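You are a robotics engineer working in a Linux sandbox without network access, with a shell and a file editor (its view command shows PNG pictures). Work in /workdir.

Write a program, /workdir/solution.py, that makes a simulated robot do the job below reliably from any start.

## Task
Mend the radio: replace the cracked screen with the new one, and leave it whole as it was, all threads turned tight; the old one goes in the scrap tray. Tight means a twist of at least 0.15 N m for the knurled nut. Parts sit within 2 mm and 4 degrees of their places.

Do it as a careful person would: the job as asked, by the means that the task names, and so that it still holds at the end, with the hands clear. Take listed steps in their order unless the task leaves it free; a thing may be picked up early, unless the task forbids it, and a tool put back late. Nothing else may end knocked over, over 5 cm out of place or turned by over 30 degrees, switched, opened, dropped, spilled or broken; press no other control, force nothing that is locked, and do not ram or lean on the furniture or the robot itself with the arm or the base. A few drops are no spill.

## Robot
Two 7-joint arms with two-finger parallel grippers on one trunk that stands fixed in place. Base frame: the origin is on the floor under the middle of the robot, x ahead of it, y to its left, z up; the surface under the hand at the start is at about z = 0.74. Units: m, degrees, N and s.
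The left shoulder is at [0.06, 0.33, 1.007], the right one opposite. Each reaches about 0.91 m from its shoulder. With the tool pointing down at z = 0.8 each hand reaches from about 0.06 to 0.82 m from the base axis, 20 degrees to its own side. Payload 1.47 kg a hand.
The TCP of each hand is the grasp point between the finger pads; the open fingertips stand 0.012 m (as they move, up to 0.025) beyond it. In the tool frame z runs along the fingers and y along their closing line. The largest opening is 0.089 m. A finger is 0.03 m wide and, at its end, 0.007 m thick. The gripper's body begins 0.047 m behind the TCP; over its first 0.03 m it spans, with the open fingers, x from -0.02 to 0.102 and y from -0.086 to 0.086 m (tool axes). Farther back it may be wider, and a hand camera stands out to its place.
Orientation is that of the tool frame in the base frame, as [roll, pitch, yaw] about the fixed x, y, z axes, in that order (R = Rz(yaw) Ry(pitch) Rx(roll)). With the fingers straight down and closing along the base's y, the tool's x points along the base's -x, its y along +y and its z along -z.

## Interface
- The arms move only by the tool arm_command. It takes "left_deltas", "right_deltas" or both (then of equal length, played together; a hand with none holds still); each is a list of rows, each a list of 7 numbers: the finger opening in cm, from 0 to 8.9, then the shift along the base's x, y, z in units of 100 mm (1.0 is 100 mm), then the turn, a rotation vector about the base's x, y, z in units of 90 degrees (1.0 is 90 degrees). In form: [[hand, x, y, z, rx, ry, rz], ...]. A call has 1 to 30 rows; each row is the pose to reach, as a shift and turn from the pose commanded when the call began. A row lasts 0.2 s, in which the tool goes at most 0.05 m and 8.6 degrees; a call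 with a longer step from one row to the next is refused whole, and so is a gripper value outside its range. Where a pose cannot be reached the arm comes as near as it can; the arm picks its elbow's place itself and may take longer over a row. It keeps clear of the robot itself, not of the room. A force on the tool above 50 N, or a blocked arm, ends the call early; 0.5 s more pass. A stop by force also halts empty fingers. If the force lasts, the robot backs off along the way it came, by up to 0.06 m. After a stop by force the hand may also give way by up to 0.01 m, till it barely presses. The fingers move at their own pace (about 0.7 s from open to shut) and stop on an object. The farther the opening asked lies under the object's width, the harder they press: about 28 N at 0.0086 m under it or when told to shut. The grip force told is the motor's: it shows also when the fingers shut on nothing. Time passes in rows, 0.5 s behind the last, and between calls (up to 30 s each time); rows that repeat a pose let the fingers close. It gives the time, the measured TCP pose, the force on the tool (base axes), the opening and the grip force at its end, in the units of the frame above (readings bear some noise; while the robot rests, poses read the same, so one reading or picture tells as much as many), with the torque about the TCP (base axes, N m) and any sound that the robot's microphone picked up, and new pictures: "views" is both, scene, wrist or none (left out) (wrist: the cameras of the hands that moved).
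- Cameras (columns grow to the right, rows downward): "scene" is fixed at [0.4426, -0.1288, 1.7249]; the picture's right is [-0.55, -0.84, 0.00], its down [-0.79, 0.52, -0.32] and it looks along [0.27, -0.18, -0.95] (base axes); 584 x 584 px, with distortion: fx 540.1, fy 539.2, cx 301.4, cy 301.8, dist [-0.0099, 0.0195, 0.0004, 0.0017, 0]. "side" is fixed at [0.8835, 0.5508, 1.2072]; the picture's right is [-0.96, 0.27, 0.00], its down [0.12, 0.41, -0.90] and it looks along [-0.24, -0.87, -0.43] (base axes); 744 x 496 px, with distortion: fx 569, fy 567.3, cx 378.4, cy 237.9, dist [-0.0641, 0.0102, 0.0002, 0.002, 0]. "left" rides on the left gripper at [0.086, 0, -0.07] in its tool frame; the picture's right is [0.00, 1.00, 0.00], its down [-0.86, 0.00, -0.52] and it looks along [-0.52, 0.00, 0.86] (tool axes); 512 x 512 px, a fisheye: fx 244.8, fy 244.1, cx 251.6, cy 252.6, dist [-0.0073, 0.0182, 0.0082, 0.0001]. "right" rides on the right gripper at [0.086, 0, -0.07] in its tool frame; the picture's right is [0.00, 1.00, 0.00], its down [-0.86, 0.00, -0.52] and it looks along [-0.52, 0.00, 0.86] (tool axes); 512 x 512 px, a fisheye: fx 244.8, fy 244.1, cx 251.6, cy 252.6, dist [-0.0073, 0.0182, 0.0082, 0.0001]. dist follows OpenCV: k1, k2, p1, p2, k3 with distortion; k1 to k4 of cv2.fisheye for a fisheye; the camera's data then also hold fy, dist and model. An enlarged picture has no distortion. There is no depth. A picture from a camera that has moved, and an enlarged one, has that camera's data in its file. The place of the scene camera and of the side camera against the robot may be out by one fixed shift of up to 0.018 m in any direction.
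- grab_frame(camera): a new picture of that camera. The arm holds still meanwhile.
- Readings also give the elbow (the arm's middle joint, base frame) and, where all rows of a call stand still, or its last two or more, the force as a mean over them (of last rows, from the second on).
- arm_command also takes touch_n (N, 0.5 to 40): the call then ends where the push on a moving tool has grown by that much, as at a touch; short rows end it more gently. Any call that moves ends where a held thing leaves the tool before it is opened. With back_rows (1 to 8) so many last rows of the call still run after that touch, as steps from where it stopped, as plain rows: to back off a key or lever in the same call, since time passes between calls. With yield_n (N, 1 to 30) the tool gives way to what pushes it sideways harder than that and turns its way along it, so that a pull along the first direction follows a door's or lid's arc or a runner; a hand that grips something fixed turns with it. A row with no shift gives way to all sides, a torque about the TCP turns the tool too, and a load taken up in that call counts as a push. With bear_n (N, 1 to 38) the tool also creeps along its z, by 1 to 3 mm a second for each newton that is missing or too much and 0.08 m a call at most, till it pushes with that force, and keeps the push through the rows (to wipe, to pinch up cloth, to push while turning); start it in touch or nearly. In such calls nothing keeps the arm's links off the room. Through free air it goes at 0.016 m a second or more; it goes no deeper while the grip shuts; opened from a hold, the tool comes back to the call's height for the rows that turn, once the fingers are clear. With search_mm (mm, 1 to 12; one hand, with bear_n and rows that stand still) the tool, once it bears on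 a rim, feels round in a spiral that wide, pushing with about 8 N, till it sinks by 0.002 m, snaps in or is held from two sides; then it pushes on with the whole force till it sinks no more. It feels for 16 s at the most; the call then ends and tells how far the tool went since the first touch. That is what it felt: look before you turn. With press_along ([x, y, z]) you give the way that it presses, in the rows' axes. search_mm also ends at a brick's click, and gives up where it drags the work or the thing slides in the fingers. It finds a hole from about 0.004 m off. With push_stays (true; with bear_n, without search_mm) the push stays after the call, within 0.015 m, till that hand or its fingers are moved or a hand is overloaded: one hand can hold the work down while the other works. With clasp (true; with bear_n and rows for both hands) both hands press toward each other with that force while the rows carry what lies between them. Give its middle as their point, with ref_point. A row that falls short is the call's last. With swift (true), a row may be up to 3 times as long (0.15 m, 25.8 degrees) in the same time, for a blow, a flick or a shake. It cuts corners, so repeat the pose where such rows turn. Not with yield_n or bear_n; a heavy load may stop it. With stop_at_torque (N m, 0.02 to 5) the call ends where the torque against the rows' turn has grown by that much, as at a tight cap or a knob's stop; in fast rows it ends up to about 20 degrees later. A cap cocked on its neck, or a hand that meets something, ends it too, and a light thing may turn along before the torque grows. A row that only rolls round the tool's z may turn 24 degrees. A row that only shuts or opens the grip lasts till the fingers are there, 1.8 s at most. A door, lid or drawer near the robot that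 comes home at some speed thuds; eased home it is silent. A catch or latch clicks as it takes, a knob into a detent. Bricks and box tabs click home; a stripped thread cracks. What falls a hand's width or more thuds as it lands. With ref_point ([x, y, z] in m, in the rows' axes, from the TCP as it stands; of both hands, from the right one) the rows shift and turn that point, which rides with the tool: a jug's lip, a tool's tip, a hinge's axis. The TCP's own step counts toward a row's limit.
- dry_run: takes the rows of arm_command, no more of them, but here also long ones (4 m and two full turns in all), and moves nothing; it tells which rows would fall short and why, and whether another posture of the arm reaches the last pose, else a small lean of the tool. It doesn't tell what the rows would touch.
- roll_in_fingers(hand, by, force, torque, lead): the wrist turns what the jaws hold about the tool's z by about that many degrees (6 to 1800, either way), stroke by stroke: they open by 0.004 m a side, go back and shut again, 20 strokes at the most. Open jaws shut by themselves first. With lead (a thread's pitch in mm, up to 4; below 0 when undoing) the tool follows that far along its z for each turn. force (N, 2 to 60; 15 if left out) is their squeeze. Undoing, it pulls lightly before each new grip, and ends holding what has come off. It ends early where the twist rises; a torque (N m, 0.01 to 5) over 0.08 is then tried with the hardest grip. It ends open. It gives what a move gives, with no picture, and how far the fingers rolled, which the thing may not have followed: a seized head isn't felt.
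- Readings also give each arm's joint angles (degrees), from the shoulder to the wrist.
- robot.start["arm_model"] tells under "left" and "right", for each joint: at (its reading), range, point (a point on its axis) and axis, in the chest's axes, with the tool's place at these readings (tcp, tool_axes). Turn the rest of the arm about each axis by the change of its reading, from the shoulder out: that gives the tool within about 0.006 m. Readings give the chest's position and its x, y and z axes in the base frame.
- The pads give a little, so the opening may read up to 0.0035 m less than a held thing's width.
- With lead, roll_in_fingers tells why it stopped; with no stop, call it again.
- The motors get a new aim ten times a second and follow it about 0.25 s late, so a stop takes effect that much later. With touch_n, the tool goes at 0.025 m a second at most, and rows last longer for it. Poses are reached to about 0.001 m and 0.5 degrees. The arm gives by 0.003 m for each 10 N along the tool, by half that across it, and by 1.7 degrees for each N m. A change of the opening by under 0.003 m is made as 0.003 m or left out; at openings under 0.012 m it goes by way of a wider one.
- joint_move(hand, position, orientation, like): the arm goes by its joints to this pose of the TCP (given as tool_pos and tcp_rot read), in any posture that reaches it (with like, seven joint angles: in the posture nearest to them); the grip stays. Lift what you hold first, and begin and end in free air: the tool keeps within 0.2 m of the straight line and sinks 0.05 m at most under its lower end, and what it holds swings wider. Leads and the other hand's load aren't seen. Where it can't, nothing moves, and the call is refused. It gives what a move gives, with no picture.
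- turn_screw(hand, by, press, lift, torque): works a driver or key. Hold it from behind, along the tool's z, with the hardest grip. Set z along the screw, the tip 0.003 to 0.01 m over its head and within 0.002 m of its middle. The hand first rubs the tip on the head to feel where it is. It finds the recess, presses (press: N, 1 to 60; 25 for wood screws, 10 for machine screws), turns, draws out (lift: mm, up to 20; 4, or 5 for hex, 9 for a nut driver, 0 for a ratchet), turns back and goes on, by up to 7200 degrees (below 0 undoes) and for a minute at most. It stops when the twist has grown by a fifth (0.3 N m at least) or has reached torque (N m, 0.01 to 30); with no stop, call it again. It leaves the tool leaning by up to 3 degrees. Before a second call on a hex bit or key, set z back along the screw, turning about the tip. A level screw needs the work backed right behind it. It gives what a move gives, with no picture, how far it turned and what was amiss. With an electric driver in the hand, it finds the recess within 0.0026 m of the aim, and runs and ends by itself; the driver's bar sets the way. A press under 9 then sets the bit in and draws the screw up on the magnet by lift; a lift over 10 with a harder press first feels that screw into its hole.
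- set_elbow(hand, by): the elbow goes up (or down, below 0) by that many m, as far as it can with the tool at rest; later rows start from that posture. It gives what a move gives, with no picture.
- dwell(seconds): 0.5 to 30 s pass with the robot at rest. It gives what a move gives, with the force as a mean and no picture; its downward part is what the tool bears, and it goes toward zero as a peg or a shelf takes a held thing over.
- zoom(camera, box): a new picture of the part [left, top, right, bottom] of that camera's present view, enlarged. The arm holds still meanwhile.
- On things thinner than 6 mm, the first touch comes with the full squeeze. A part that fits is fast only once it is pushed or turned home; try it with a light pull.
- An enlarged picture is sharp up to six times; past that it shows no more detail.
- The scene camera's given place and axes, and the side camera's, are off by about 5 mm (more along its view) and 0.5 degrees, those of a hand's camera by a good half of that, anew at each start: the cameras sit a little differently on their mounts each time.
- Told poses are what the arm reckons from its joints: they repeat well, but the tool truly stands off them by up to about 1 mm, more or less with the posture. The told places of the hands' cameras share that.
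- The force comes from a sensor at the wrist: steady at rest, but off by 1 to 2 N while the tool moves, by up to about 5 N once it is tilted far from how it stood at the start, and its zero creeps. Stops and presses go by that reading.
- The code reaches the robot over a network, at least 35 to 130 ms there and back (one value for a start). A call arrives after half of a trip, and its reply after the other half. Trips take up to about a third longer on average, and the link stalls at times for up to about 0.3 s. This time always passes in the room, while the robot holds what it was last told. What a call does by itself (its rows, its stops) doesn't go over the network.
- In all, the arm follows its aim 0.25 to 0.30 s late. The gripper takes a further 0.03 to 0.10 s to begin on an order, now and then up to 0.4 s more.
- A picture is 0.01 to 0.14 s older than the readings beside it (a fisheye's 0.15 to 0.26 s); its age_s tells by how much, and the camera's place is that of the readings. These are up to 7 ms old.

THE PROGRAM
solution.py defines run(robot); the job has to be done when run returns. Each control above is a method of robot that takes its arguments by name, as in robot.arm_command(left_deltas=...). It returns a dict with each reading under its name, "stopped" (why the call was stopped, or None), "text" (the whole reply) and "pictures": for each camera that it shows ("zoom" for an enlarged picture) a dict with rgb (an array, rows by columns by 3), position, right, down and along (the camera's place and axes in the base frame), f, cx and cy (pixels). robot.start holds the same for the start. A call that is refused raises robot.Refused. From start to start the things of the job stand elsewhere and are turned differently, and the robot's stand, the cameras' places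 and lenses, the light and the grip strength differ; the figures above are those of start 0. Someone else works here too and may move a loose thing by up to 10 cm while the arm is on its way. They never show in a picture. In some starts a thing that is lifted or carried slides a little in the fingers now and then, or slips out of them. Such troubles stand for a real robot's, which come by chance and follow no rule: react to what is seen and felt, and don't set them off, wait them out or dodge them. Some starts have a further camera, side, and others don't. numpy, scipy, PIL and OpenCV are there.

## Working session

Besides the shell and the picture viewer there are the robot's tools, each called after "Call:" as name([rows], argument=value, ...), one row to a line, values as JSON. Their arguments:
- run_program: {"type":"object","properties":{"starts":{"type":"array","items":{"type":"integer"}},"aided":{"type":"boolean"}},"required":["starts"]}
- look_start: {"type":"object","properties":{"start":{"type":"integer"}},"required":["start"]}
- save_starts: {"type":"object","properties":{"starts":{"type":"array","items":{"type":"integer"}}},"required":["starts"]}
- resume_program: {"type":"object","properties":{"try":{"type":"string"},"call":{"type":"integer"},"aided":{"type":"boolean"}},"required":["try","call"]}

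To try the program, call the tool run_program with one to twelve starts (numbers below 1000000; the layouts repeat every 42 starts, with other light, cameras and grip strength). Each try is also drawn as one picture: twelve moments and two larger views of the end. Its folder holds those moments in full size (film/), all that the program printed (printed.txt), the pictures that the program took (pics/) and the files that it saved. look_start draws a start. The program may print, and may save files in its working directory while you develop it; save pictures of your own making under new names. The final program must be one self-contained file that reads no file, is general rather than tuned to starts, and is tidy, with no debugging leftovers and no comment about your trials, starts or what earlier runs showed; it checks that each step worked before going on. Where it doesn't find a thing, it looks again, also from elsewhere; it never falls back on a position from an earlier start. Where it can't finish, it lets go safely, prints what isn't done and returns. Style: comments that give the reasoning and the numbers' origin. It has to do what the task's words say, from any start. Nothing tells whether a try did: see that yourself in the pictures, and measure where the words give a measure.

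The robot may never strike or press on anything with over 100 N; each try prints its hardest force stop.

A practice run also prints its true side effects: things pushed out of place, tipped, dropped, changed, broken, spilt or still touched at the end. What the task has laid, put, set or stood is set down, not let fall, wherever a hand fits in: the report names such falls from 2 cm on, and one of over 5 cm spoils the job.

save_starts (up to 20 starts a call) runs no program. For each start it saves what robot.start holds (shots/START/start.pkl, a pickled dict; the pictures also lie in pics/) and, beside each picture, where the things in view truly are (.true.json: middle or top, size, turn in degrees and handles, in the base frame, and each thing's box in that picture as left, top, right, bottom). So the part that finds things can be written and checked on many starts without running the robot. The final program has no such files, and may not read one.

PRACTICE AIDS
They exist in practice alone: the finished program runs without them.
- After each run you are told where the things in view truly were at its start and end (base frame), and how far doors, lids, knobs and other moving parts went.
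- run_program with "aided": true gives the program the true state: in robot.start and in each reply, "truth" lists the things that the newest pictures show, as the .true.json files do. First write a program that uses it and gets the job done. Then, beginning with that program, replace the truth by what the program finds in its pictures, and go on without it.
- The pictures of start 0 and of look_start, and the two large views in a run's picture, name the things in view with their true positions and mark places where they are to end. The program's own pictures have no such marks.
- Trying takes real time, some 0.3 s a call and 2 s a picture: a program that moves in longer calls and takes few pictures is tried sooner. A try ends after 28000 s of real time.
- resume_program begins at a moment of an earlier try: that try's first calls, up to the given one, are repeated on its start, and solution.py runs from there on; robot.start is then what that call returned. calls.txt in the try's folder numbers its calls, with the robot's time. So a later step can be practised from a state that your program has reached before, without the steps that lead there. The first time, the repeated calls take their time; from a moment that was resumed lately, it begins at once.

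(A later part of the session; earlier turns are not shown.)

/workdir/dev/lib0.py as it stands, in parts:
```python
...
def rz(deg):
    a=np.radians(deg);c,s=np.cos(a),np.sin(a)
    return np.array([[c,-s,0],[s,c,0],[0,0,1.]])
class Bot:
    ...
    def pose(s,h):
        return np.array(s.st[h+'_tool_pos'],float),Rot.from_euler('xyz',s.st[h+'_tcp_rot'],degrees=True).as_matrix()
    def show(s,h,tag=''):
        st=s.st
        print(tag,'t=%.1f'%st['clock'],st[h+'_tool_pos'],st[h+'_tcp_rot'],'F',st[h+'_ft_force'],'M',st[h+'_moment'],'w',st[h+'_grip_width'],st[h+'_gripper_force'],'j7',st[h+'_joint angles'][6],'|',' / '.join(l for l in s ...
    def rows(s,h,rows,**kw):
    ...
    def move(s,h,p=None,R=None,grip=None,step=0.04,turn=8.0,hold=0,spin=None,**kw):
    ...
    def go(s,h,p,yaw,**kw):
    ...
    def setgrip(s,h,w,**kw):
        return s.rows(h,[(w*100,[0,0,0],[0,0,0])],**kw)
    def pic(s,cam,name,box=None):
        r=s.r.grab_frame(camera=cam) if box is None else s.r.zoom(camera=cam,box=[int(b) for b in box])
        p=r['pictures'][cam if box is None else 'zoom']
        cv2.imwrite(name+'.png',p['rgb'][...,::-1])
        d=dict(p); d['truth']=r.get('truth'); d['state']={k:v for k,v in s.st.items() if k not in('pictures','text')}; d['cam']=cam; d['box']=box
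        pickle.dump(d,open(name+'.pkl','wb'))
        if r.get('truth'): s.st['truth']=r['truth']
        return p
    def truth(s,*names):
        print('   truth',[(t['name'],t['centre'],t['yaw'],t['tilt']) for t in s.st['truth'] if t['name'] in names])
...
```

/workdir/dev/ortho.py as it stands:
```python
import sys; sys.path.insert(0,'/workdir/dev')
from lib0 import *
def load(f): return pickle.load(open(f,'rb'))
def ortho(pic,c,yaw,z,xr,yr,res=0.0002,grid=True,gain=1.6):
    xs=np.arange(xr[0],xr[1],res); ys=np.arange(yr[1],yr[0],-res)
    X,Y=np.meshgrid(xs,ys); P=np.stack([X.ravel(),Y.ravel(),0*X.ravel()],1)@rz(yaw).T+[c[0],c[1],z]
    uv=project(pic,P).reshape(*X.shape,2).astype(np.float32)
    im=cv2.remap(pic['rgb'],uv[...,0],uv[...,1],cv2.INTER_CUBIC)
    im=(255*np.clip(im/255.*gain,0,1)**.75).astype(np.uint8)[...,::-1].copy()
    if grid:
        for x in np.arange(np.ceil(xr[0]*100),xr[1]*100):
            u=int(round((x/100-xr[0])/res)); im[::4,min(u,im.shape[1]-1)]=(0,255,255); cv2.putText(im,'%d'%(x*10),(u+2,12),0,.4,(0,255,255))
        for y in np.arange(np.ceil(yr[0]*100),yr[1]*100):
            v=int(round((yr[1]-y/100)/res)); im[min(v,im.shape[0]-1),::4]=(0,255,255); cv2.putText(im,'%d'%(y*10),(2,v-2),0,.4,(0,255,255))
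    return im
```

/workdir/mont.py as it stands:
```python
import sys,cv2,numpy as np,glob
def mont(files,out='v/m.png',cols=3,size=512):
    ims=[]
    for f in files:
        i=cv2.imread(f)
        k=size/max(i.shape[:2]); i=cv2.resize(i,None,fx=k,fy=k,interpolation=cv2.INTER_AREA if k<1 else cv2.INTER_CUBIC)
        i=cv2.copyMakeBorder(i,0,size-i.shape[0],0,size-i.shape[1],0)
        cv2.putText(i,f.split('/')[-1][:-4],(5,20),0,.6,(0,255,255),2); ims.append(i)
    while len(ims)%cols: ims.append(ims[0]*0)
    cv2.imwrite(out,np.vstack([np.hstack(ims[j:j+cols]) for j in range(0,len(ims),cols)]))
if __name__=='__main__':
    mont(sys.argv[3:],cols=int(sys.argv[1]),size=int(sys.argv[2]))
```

Call:
resume_program(try="runs/010_start0", call=109, aided=true)

```text
start 0: the program ran to its end; ended at 338 s after 100 calls; force stops 0; side effects: none; picture: runs/011_start0/film.png
truly, at the start (base frame, m): radio body middle [0.633, -0.318, 0.773], turned -63.0 degrees; new screen middle [0.694, -0.12, 0.749], turned -157.0 degrees; screen frame middle [0.574, -0.348, 0.775], turned -63.0 degrees; face plate middle [0.615, -0.327, 0.783], turned -63.0 degrees; knurled nut middle [0.541, -0.293, 0.789], turned -63.0 degrees; knurled nut middle [0.6, -0.407, 0.789], turned -63.0 degrees; cracked screen middle [0.574, -0.348, 0.77], turned -63.0 degrees; scrap top [0.789, 0.009, 0.744], turned -90.0 degrees; scrap tray middle [0.789, 0.009, 0.752], turned -90.0 degrees
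truly, at the end (base frame, m): radio body middle [0.632, -0.317, 0.773], turned -63.0 degrees; new screen middle [0.694, -0.12, 0.749], turned -157.0 degrees; screen frame middle [0.56, -0.15, 0.749], turned -63.0 degrees; face plate middle [0.527, -0.572, 0.757], turned -63.0 degrees; knurled nut middle [0.46, -0.219, 0.747], turned 28.0 degrees; knurled nut middle [0.46, -0.149, 0.747], turned 21.0 degrees; cracked screen middle [0.56, -0.041, 0.749], turned -63.0 degrees; scrap top [0.789, 0.009, 0.744], turned -90.0 degrees; scrap tray middle [0.789, 0.009, 0.752], turned -90.0 degrees
j7 -79.5 | 
lift t=264.9 [0.5735, -0.3475, 0.8035] [-180.0, 0.2, 116.9] F [0.6, 0.4, -0.3] M [-0.08, 0.09, 0.01] w 0.0451 28.1 j7 -79.7 | 
lift t=266.2 [0.5734, -0.3477, 0.8075] [-180.0, 0.2, 116.9] F [0.7, 0.6, -0.4] M [-0.1, 0.1, 0.0] w 0.0451 27.8 j7 -79.8 | 
lifted t=268.3 [0.5731, -0.3472, 0.8473] [-180.0, 0.2, 116.9] F [0.6, 0.5, 0.0] M [-0.09, 0.09, 0.01] w 0.0451 27.9 j7 -81.8 | 
   truth [('radio body', [0.632, -0.317, 0.773], -63.0, 0), ('screen frame', [0.574, -0.347, 0.831], -63.0, 0), ('cracked screen', [0.574, -0.348, 0.77], -63.0, 0)]
down t=273.9 [0.5598, -0.1494, 0.7656] [-180.0, 0.2, 116.9] F [0.7, 0.4, 0.2] M [-0.06, 0.1, 0.01] w 0.0451 28.3 j7 -58.2 | stopped in row 7 (right hand): the force on the tool changed by as much as was asked; the commanded pose now lies on the row's line, as far along as the tool got
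   truth [('radio body', [0.632, -0.317, 0.773], -63.0, 0), ('screen frame', [0.56, -0.15, 0.749], -63.0, 0), ('face plate', [0.527, -0.572, 0.757], -63.0, 0)]
at screen t=294.3 [0.5734, -0.3474, 0.7927] [-179.9, 0.1, 116.9] F [0.7, 0.4, -0.1] M [-0.06, 0.11, 0.0] w 0.05 0.0 j7 -80.8 | 
grip t=296.1 [0.5734, -0.3478, 0.7929] [-179.9, 0.2, 116.9] F [0.6, 0.4, -0.2] M [-0.06, 0.09, 0.0] w 0.0318 28.2 j7 -80.7 | 
lift t=297.4 [0.5733, -0.3477, 0.796] [-179.9, 0.2, 116.9] F [0.6, 0.5, -0.4] M [-0.09, 0.08, 0.0] w 0.0318 28.4 j7 -80.9 | 
lift t=298.6 [0.5733, -0.3476, 0.7987] [-179.9, 0.2, 116.9] F [0.7, 0.4, -0.6] M [-0.07, 0.11, 0.0] w 0.0318 27.8 j7 -81.1 | 
lift t=299.9 [0.5733, -0.3479, 0.8016] [-179.9, 0.2, 116.9] F [0.5, 0.6, -0.4] M [-0.09, 0.08, 0.0] w 0.0318 28.2 j7 -81.2 | 
lift t=301.2 [0.5734, -0.3477, 0.8045] [-179.9, 0.2, 116.9] F [0.7, 0.3, -0.6] M [-0.06, 0.1, 0.0] w 0.0318 27.5 j7 -81.4 | 
lifted t=303.2 [0.5731, -0.3474, 0.8446] [-179.9, 0.2, 116.9] F [0.6, 0.8, -0.6] M [-0.14, 0.1, 0.01] w 0.0318 28.1 j7 -83.5 | 
   truth [('radio body', [0.632, -0.317, 0.773], -63.0, 0), ('screen frame', [0.56, -0.15, 0.749], -63.0, 0), ('cracked screen', [0.574, -0.347, 0.822], -63.0, 0)]
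down t=309.9 [0.5603, -0.0411, 0.7719] [-179.9, 0.2, 116.9] F [0.5, 0.8, -0.1] M [-0.09, 0.09, 0.0] w 0.0318 28.0 j7 -53.2 | stopped in row 7 (right hand): the force on the tool changed by as much as was asked; the commanded pose now lies on the row's line, as far along as the tool got
   truth [('radio body', [0.632, -0.317, 0.773], -63.0, 0), ('screen frame', [0.56, -0.15, 0.749], -63.0, 0), ('cracked screen', [0.56, -0.041, 0.749], -63.0, 0)]
```

```bash
cd /workdir; d=$(ls -d runs/* | tail -1); echo $d; head -30 $d/printed.txt; tail -1 $d/calls.txt
```

```text
runs/011_start0
at lug t=216.9 [0.6177, -0.324, 0.8098] [-179.9, 0.2, 27.0] F [0.4, 0.3, 0.3] M [-0.05, 0.06, 0.0] w 0.0344 0.1 j7 1.1 | 
grip t=218.3 [0.6177, -0.3245, 0.81] [-180.0, 0.2, 27.0] F [0.1, 0.2, 2.1] M [0.0, 0.04, 0.02] w 0.0141 28.1 j7 1.2 | 
lift t=219.6 [0.6176, -0.3244, 0.8136] [-179.9, 0.2, 27.0] F [0.3, 0.2, -1.0] M [-0.03, 0.05, 0.0] w 0.0141 27.9 j7 0.9 | 
lift t=220.8 [0.6183, -0.3248, 0.8184] [-179.9, 0.2, 27.0] F [0.3, 0.3, -0.9] M [-0.05, 0.05, 0.01] w 0.0141 28.5 j7 0.6 | 
lift t=222.1 [0.6182, -0.3249, 0.8221] [-179.9, 0.2, 27.0] F [0.3, 0.3, -1.1] M [-0.04, 0.05, 0.01] w 0.0141 28.7 j7 0.4 | 
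lift t=223.4 [0.6181, -0.3248, 0.8256] [-179.9, 0.2, 27.0] F [0.4, 0.1, -1.1] M [-0.03, 0.05, -0.01] w 0.0141 28.0 j7 0.2 | 
lifted t=225.4 [0.6184, -0.3247, 0.8661] [-179.9, 0.2, 27.0] F [0.4, 0.2, -1.3] M [-0.04, 0.05, 0.0] w 0.0141 28.0 j7 -2.1 | 
   truth [('radio body', [0.632, -0.317, 0.773], -63.0, 0), ('screen frame', [0.573, -0.347, 0.775], -63.0, 0), ('face plate', [0.615, -0.326, 0.839], -63.0, 0)]
down t=231.1 [0.5303, -0.5704, 0.7841] [-180.0, 0.1, 27.0] F [0.3, 0.4, -0.1] M [0.02, 0.03, 0.02] w 0.0141 27.6 j7 -24.6 | stopped in row 6 (right hand): the force on the tool changed by as much as was asked; the commanded pose now lies on the row's line, as far along as the tool got
   truth [('radio body', [0.632, -0.317, 0.773], -63.0, 0), ('screen frame', [0.573, -0.347, 0.775], -63.0, 0), ('face plate', [0.527, -0.572, 0.757], -63.0, 0)]
at frame t=259.2 [0.5728, -0.347, 0.7913] [-180.0, 0.2, 116.9] F [0.6, 0.4, 0.1] M [-0.07, 0.09, 0.01] w 0.0625 0.0 j7 -79.0 | 
grip t=261.2 [0.5727, -0.347, 0.7915] [-180.0, 0.2, 116.9] F [0.5, 0.3, 0.0] M [-0.06, 0.09, 0.01] w 0.0451 28.1 j7 -79.0 | 
lift t=262.4 [0.5736, -0.3478, 0.7954] [-180.0, 0.2, 116.9] F [0.7, 0.1, -0.3] M [-0.02, 0.1, 0.01] w 0.0451 27.6 j7 -79.3 | 
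lift t=263.7 [0.5737, -0.3476, 0.7993] [-180.0, 0.2, 116.9] F [0.6, 0.3, -0.3] M [-0.05, 0.09, 0.0] w 0.0451 27.5 j7 -79.5 | 
lift t=264.9 [0.5735, -0.3475, 0.8035] [-180.0, 0.2, 116.9] F [0.6, 0.4, -0.3] M [-0.08, 0.09, 0.01] w 0.0451 28.1 j7 -79.7 | 
lift t=266.2 [0.5734, -0.3477, 0.8075] [-180.0, 0.2, 116.9] F [0.7, 0.6, -0.4] M [-0.1, 0.1, 0.0] w 0.0451 27.8 j7 -79.8 | 
lifted t=268.3 [0.5731, -0.3472, 0.8473] [-180.0, 0.2, 116.9] F [0.6, 0.5, 0.0] M [-0.09, 0.09, 0.01] w 0.0451 27.9 j7 -81.8 | 
   truth [('radio body', [0.632, -0.317, 0.773], -63.0, 0), ('screen frame', [0.574, -0.347, 0.831], -63.0, 0), ('cracked screen', [0.574, -0.348, 0.77], -63.0, 0)]
down t=273.9 [0.5598, -0.1494, 0.7656] [-180.0, 0.2, 116.9] F [0.7, 0.4, 0.2] M [-0.06, 0.1, 0.01] w 0.0451 28.3 j7 -58.2 | stopped in row 7 (right hand): the force on the tool changed by as much as was asked; the commanded pose now lies on the row's line, as far along as the tool got
   truth [('radio body', [0.632, -0.317, 0.773], -63.0, 0), ('screen frame', [0.56, -0.15, 0.749], -63.0, 0), ('face plate', [0.527, -0.572, 0.757], -63.0, 0)]
at screen t=294.3 [0.5734, -0.3474, 0.7927] [-179.9, 0.1, 116.9] F [0.7, 0.4, -0.1] M [-0.06, 0.11, 0.0] w 0.05 0.0 j7 -80.8 | 
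grip t=296.1 [0.5734, -0.3478, 0.7929] [-179.9, 0.2, 116.9] F [0.6, 0.4, -0.2] M [-0.06, 0.09, 0.0] w 0.0318 28.2 j7 -80.7 | 
lift t=297.4 [0.5733, -0.3477, 0.796] [-179.9, 0.2, 116.9] F [0.6, 0.5, -0.4] M [-0.09, 0.08, 0.0] w 0.0318 28.4 j7 -80.9 | 
lift t=298.6 [0.5733, -0.3476, 0.7987] [-179.9, 0.2, 116.9] F [0.7, 0.4, -0.6] M [-0.07, 0.11, 0.0] w 0.0318 27.8 j7 -81.1 | 
lift t=299.9 [0.5733, -0.3479, 0.8016] [-179.9, 0.2, 116.9] F [0.5, 0.6, -0.4] M [-0.09, 0.08, 0.0] w 0.0318 28.2 j7 -81.2 | 
lift t=301.2 [0.5734, -0.3477, 0.8045] [-179.9, 0.2, 116.9] F [0.7, 0.3, -0.6] M [-0.06, 0.1, 0.0] w 0.0318 27.5 j7 -81.4 | 
lifted t=303.2 [0.5731, -0.3474, 0.8446] [-179.9, 0.2, 116.9] F [0.6, 0.8, -0.6] M [-0.14, 0.1, 0.01] w 0.0318 28.1 j7 -83.5 | 
   truth [('radio body', [0.632, -0.317, 0.773], -63.0, 0), ('screen frame', [0.56, -0.15, 0.749], -63.0, 0), ('cracked screen', [0.574, -0.347, 0.822], -63.0, 0)]
down t=309.9 [0.5603, -0.0411, 0.7719] [-179.9, 0.2, 116.9] F [0.5, 0.8, -0.1] M [-0.09, 0.09, 0.0] w 0.0318 28.0 j7 -53.2 | stopped in row 7 (right hand): the force on the tool changed by as much as was asked; the commanded pose now lies on the row's line, as far along as the tool got
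   truth [('radio body', [0.632, -0.317, 0.773], -63.0, 0), ('screen frame', [0.56, -0.15, 0.749], -63.0, 0), ('cracked screen', [0.56, -0.041, 0.749], -63.0, 0)]
209 337.5 s zoom
```

```bash
cd /workdir; d=runs/011_start0; python3 mont.py 4 490 $d/pl[0-3].png $d/B1.png $d/C2.png $d/C1.png $d/fr1.png $d/fr2.png $d/D1.png $d/E0.png $d/E1.png $d/sc2.png $d/F0.png $d/F1.png $d/G0.png
```

```text
(no output)
```

View /workdir/v/m.png

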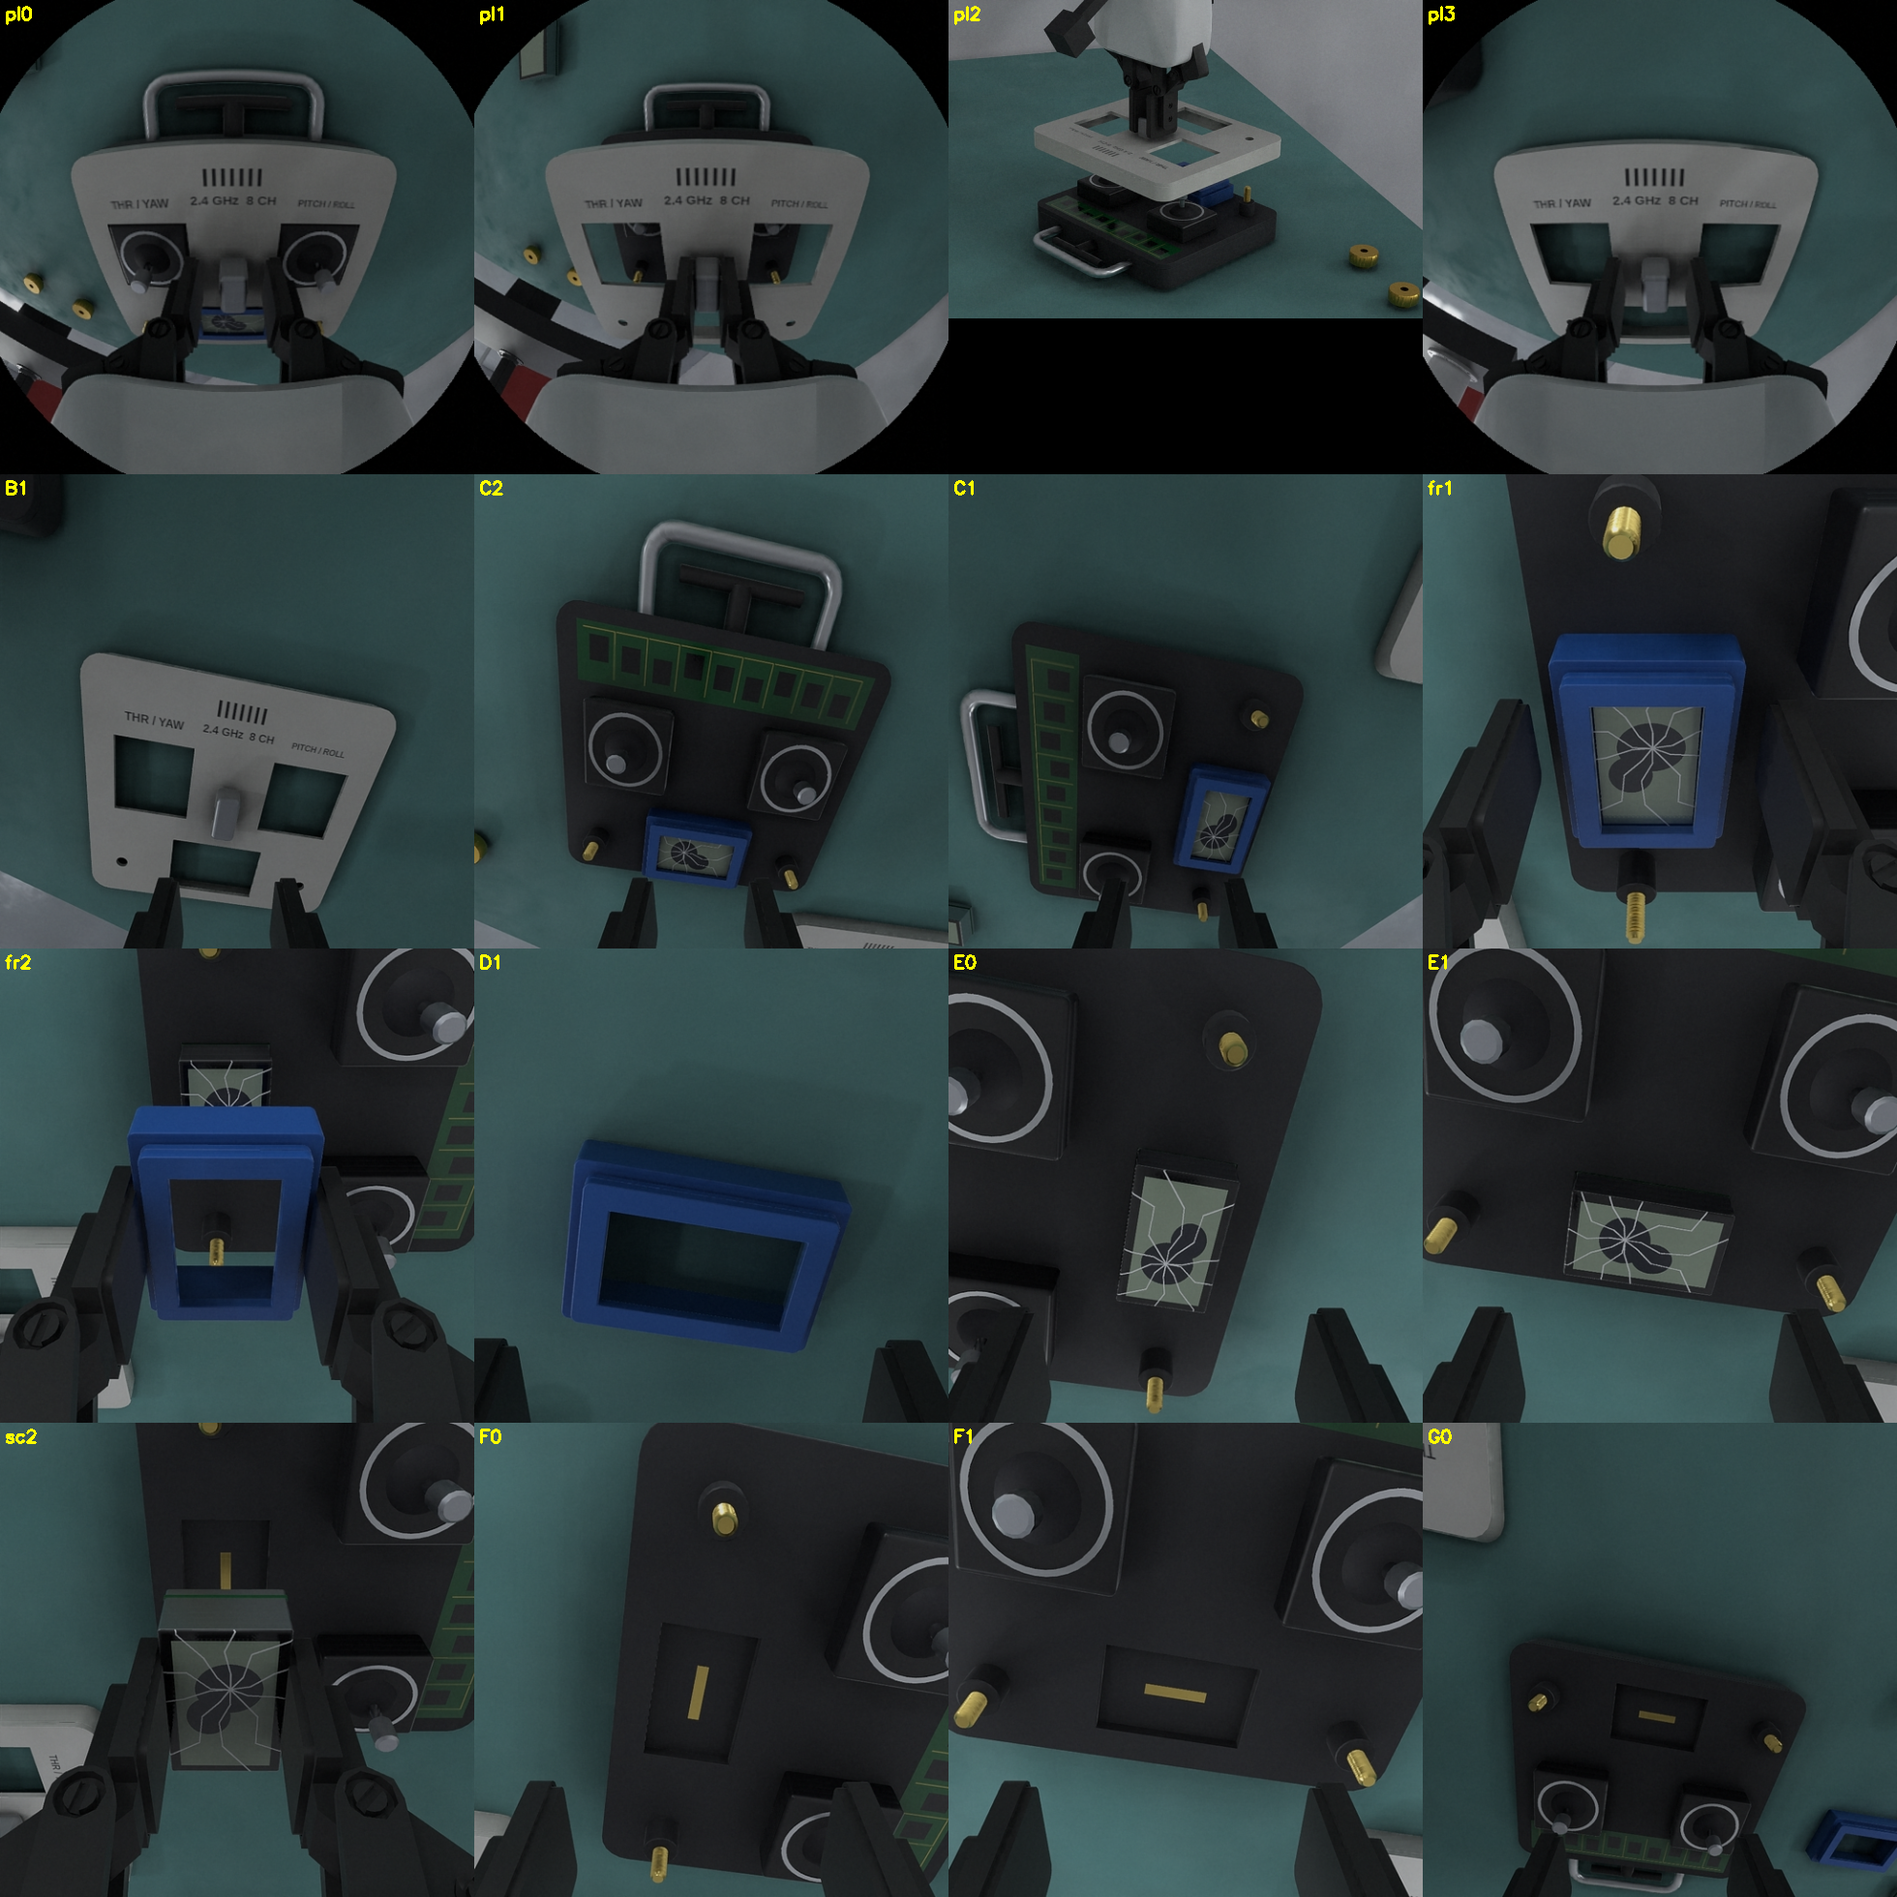

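```bash
cd /workdir; python3 -c "
import sys; sys.path.insert(0,'dev')
from ortho import *
d='runs/011_start0/'
ims=[ortho(load(d+n+'.pkl'),[.6143,-.3264],-63,z,(-.045,.045),(-.08,-.015),.0001,gain=3) for n,z in (('F1',.766),('F3',.766),('E1',.780),('C0',.7835))]
cv2.imwrite('v/m.png',np.vstack([np.hstack(ims[:2]),np.hstack(ims[2:])]))"
cat > dev/e6.py <<'E'
def run(robot):
    b=Bot(robot); h='right'
    b.pic('scene','s0'); b.truth('radio body','new screen','cracked screen')
    yaw=-63; R=rz(yaw); c=np.array([.6146,-.3266,.74])
    fr=c+R@[0,-.046,0]
    pk=np.array([.56,-.0408,.74])
    b.go(h,pk+[0,0,.11],yaw+180,grip=.05)
    b.move(h,pk+[0,0,.032],step=.02); b.setgrip(h,0); b.show(h,'grip')
    b.move(h,pk+[0,0,.10]); b.move(h,fr+[0,0,.10]); b.pic(h,'sc0',[146,170,366,390]); b.truth('radio body','cracked screen')
    for off in [(0,0),(.001,0),(.002,0),(.003,0),(-.002,0),(0,.001),(0,.002),(0,-.001),(0,-.002)]:
        p=fr+R@[*off,0]
        b.move(h,p+[0,0,.062]); 
        b.move(h,p+[0,0,.048],step=.002,touch_n=3); b.show(h,'touch %s'%(off,))
        print('     local',(R.T@(b.pose(h)[0]-fr))*1000)
        if b.pose(h)[0][2]>.795:
            b.rows(h,[(0,[0,0,0],[0,0,0])]*10,bear_n=5); b.show(h,'   bear')
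            print('     local',(R.T@(b.pose(h)[0]-fr))*1000)
        b.move(h,b.cmd[h][0]+[0,0,.01],step=.003)
    p=fr+R@[.002,.002,0]
    b.move(h,p+[0,0,.062]); b.move(h,p+[0,0,.048],step=.002,touch_n=3); b.show(h,'touch')
    b.rows(h,[(0,[0,0,0],[0,0,0])]*5,bear_n=5,search_mm=4); b.show(h,'   search'); print('     local',(R.T@(b.pose(h)[0]-fr))*1000)
    b.pic(h,'sc1',[146,170,366,390]); b.truth('radio body','cracked screen')
    b.setgrip(h,.05); b.move(h,fr+[0,0,.11]); b.pic(h,'sc2',[146,170,366,390]); b.truth('radio body','cracked screen')
    pk=np.array([.56,-.1497,.74])
    b.go(h,pk+[0,0,.11],yaw+180,grip=.062)
    b.move(h,pk+[0,0,.0265],step=.02); b.setgrip(h,0); b.show(h,'grip')
    b.move(h,pk+[0,0,.10]); b.move(h,fr+[0,0,.10]); b.pic(h,'fr0',[146,170,366,390]); b.truth('radio body','screen frame')
    for off in [(0,0),(.001,0),(.002,0),(-.002,0),(0,.001),(0,.002),(0,-.002),(0,0)]:
        p=fr+R@[*off,0]
        b.move(h,p+[0,0,.072]); 
        b.move(h,p+[0,0,.046],step=.003,touch_n=3); b.show(h,'touch %s'%(off,))
        print('     local',(R.T@(b.pose(h)[0]-fr))*1000)
        if b.pose(h)[0][2]>.795:
            b.rows(h,[(0,[0,0,0],[0,0,0])]*10,bear_n=5); b.show(h,'   bear')
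            print('     local',(R.T@(b.pose(h)[0]-fr))*1000)
    b.setgrip(h,.062); b.move(h,fr+[0,0,.11]); b.pic(h,'fr2',[146,170,366,390]); b.truth('radio body','cracked screen','screen frame')
E
cat dev/lib0.py dev/e6.py > solution.py
```

```text
(no output)
```

View /workdir/v/m.png

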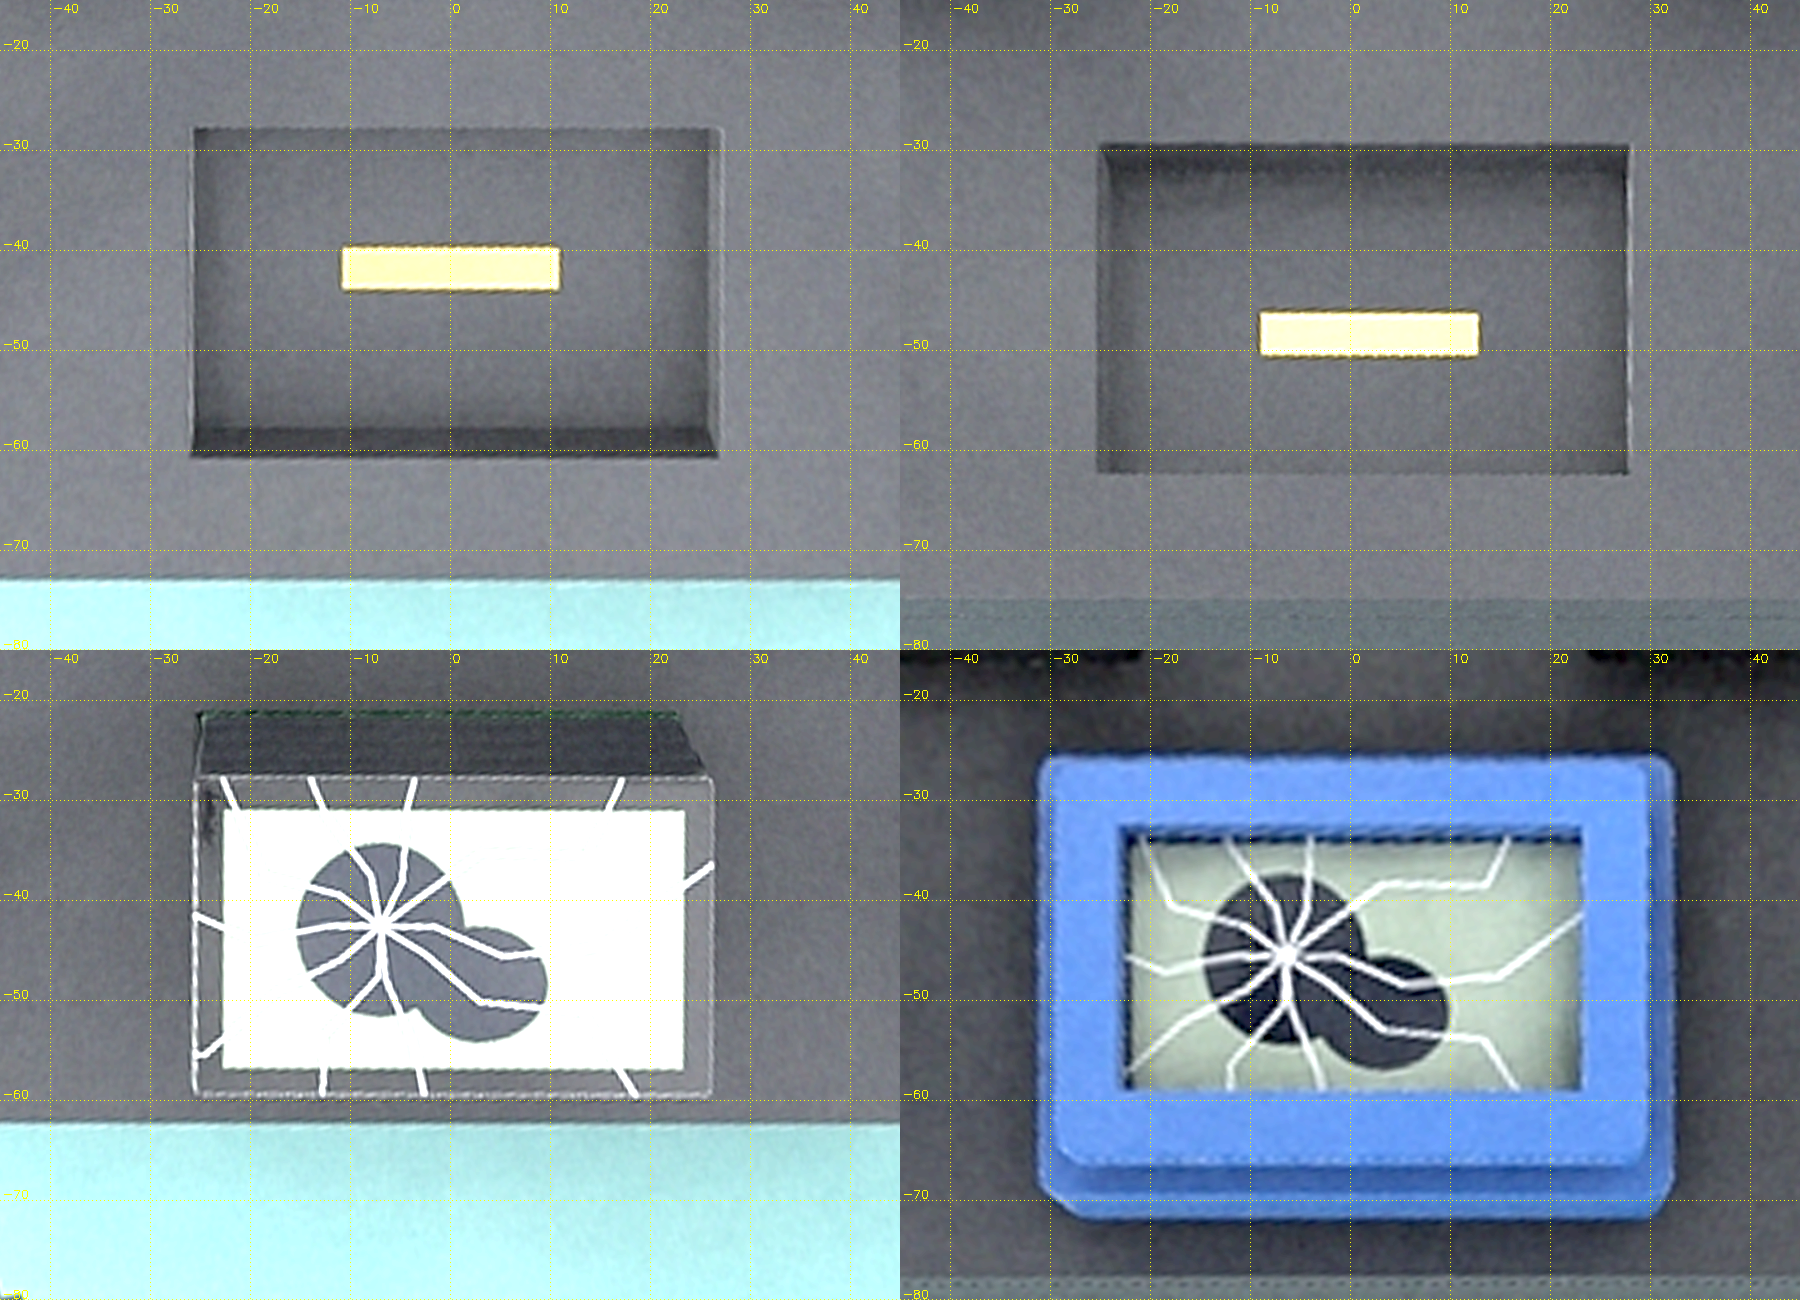

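Call:
resume_program(try="runs/011_start0", call=209, aided=true)

```text
start 0: the program ran to its end; ended at 482 s after 83 calls; force stops 0; side effects: none; picture: runs/012_start0/film.png
truly, at the start (base frame, m): radio body middle [0.633, -0.318, 0.773], turned -63.0 degrees; new screen middle [0.694, -0.12, 0.749], turned -157.0 degrees; screen frame middle [0.574, -0.348, 0.775], turned -63.0 degrees; face plate middle [0.615, -0.327, 0.783], turned -63.0 degrees; knurled nut middle [0.541, -0.293, 0.789], turned -63.0 degrees; knurled nut middle [0.6, -0.407, 0.789], turned -63.0 degrees; cracked screen middle [0.574, -0.348, 0.77], turned -63.0 degrees; scrap top [0.789, 0.009, 0.744], turned -90.0 degrees; scrap tray middle [0.789, 0.009, 0.752], turned -90.0 degrees
truly, at the end (base frame, m): radio body middle [0.633, -0.317, 0.773], turned -63.0 degrees; new screen middle [0.694, -0.12, 0.749], turned -157.0 degrees; screen frame middle [0.575, -0.347, 0.775], turned -63.0 degrees; face plate middle [0.616, -0.326, 0.783], turned -63.0 degrees; knurled nut middle [0.46, -0.219, 0.747], turned 28.0 degrees; knurled nut middle [0.46, -0.149, 0.747], turned 21.0 degrees; cracked screen middle [0.574, -0.347, 0.77], turned -63.0 degrees; scrap top [0.789, 0.009, 0.744], turned -90.0 degrees; scrap tray middle [0.789, 0.009, 0.752], turned -90.0 degrees
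pped in row 4 (right hand): the force on the tool changed by as much as was asked; the commanded pose now lies on the row's line, as far along as the tool got
     local [-2.2293 -0.2263 64.8   ]
   bear t=459.4 [0.5724, -0.3456, 0.8048] [180.0, 0.0, 116.9] F [-1.5, -0.3, 4.5] M [-0.07, 0.13, 0.0] w 0.0 22.3 j7 -86.0 | 
     local [-2.2293 -0.2263 64.8   ]
touch (0, 0.001) t=461.7 [0.5746, -0.3464, 0.8046] [179.9, 0.0, 116.9] F [0.5, 0.7, 0.1] M [-0.1, 0.09, 0.0] w 0.0 23.5 j7 -86.3 | stopped in row 4 (right hand): the force on the tool changed by as much as was asked; the commanded pose now lies on the row's line, as far along as the tool got
     local [-0.5177  1.3707 64.6   ]
   bear t=464.3 [0.5745, -0.3466, 0.8046] [179.8, 0.0, 116.9] F [-0.7, 1.2, 5.7] M [-0.06, 0.11, -0.01] w 0.0 22.7 j7 -86.3 | 
     local [-0.3849  1.1908 64.6   ]
touch (0, 0.002) t=466.6 [0.576, -0.3469, 0.8046] [179.9, 0.0, 116.9] F [0.6, 0.6, -0.2] M [-0.1, 0.09, 0.0] w 0.0 22.6 j7 -86.5 | stopped in row 4 (right hand): the force on the tool changed by as much as was asked; the commanded pose now lies on the row's line, as far along as the tool got
     local [ 0.5634  2.3911 64.6   ]
   bear t=469.3 [0.5758, -0.3469, 0.8046] [179.8, 0.0, 117.0] F [0.4, 1.2, 3.6] M [-0.07, 0.09, -0.03] w 0.0 22.6 j7 -86.5 | 
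     local [ 0.4726  2.2129 64.6   ]
touch (0, -0.002) t=471.6 [0.5714, -0.3484, 0.8048] [179.9, 0.0, 116.9] F [0.6, 0.6, 0.4] M [-0.06, 0.08, -0.01] w 0.0 22.3 j7 -86.7 | stopped in row 4 (right hand): the force on the tool changed by as much as was asked; the commanded pose now lies on the row's line, as far along as the tool got
     local [-0.1884 -2.3885 64.8   ]
   bear t=474.2 [0.5718, -0.3484, 0.8048] [179.9, 0.0, 116.9] F [-1.3, 0.0, 4.5] M [-0.06, 0.11, 0.0] w 0.0 22.0 j7 -86.7 | 
     local [-0.0069 -2.0321 64.8   ]
touch (0, 0) t=476.4 [0.573, -0.3479, 0.8047] [-180.0, 0.0, 116.9] F [0.6, 0.5, 0.4] M [-0.09, 0.08, 0.01] w 0.0 22.6 j7 -86.8 | stopped in row 4 (right hand): the force on the tool changed by as much as was asked; the commanded pose now lies on the row's line, as far along as the tool got
     local [ 0.0924 -0.7359 64.7   ]
   bear t=479.1 [0.5731, -0.3479, 0.8047] [-180.0, 0.0, 116.9] F [-1.3, -0.1, 4.7] M [-0.06, 0.14, 0.01] w 0.0 21.4 j7 -86.8 | 
     local [ 0.1378 -0.6468 64.7   ]
   truth [('radio body', [0.633, -0.317, 0.773], -63.0, 0), ('screen frame', [0.575, -0.347, 0.775], -63.0, 0), ('cracked screen', [0.574, -0.347, 0.77], -63.0, 0)]
```

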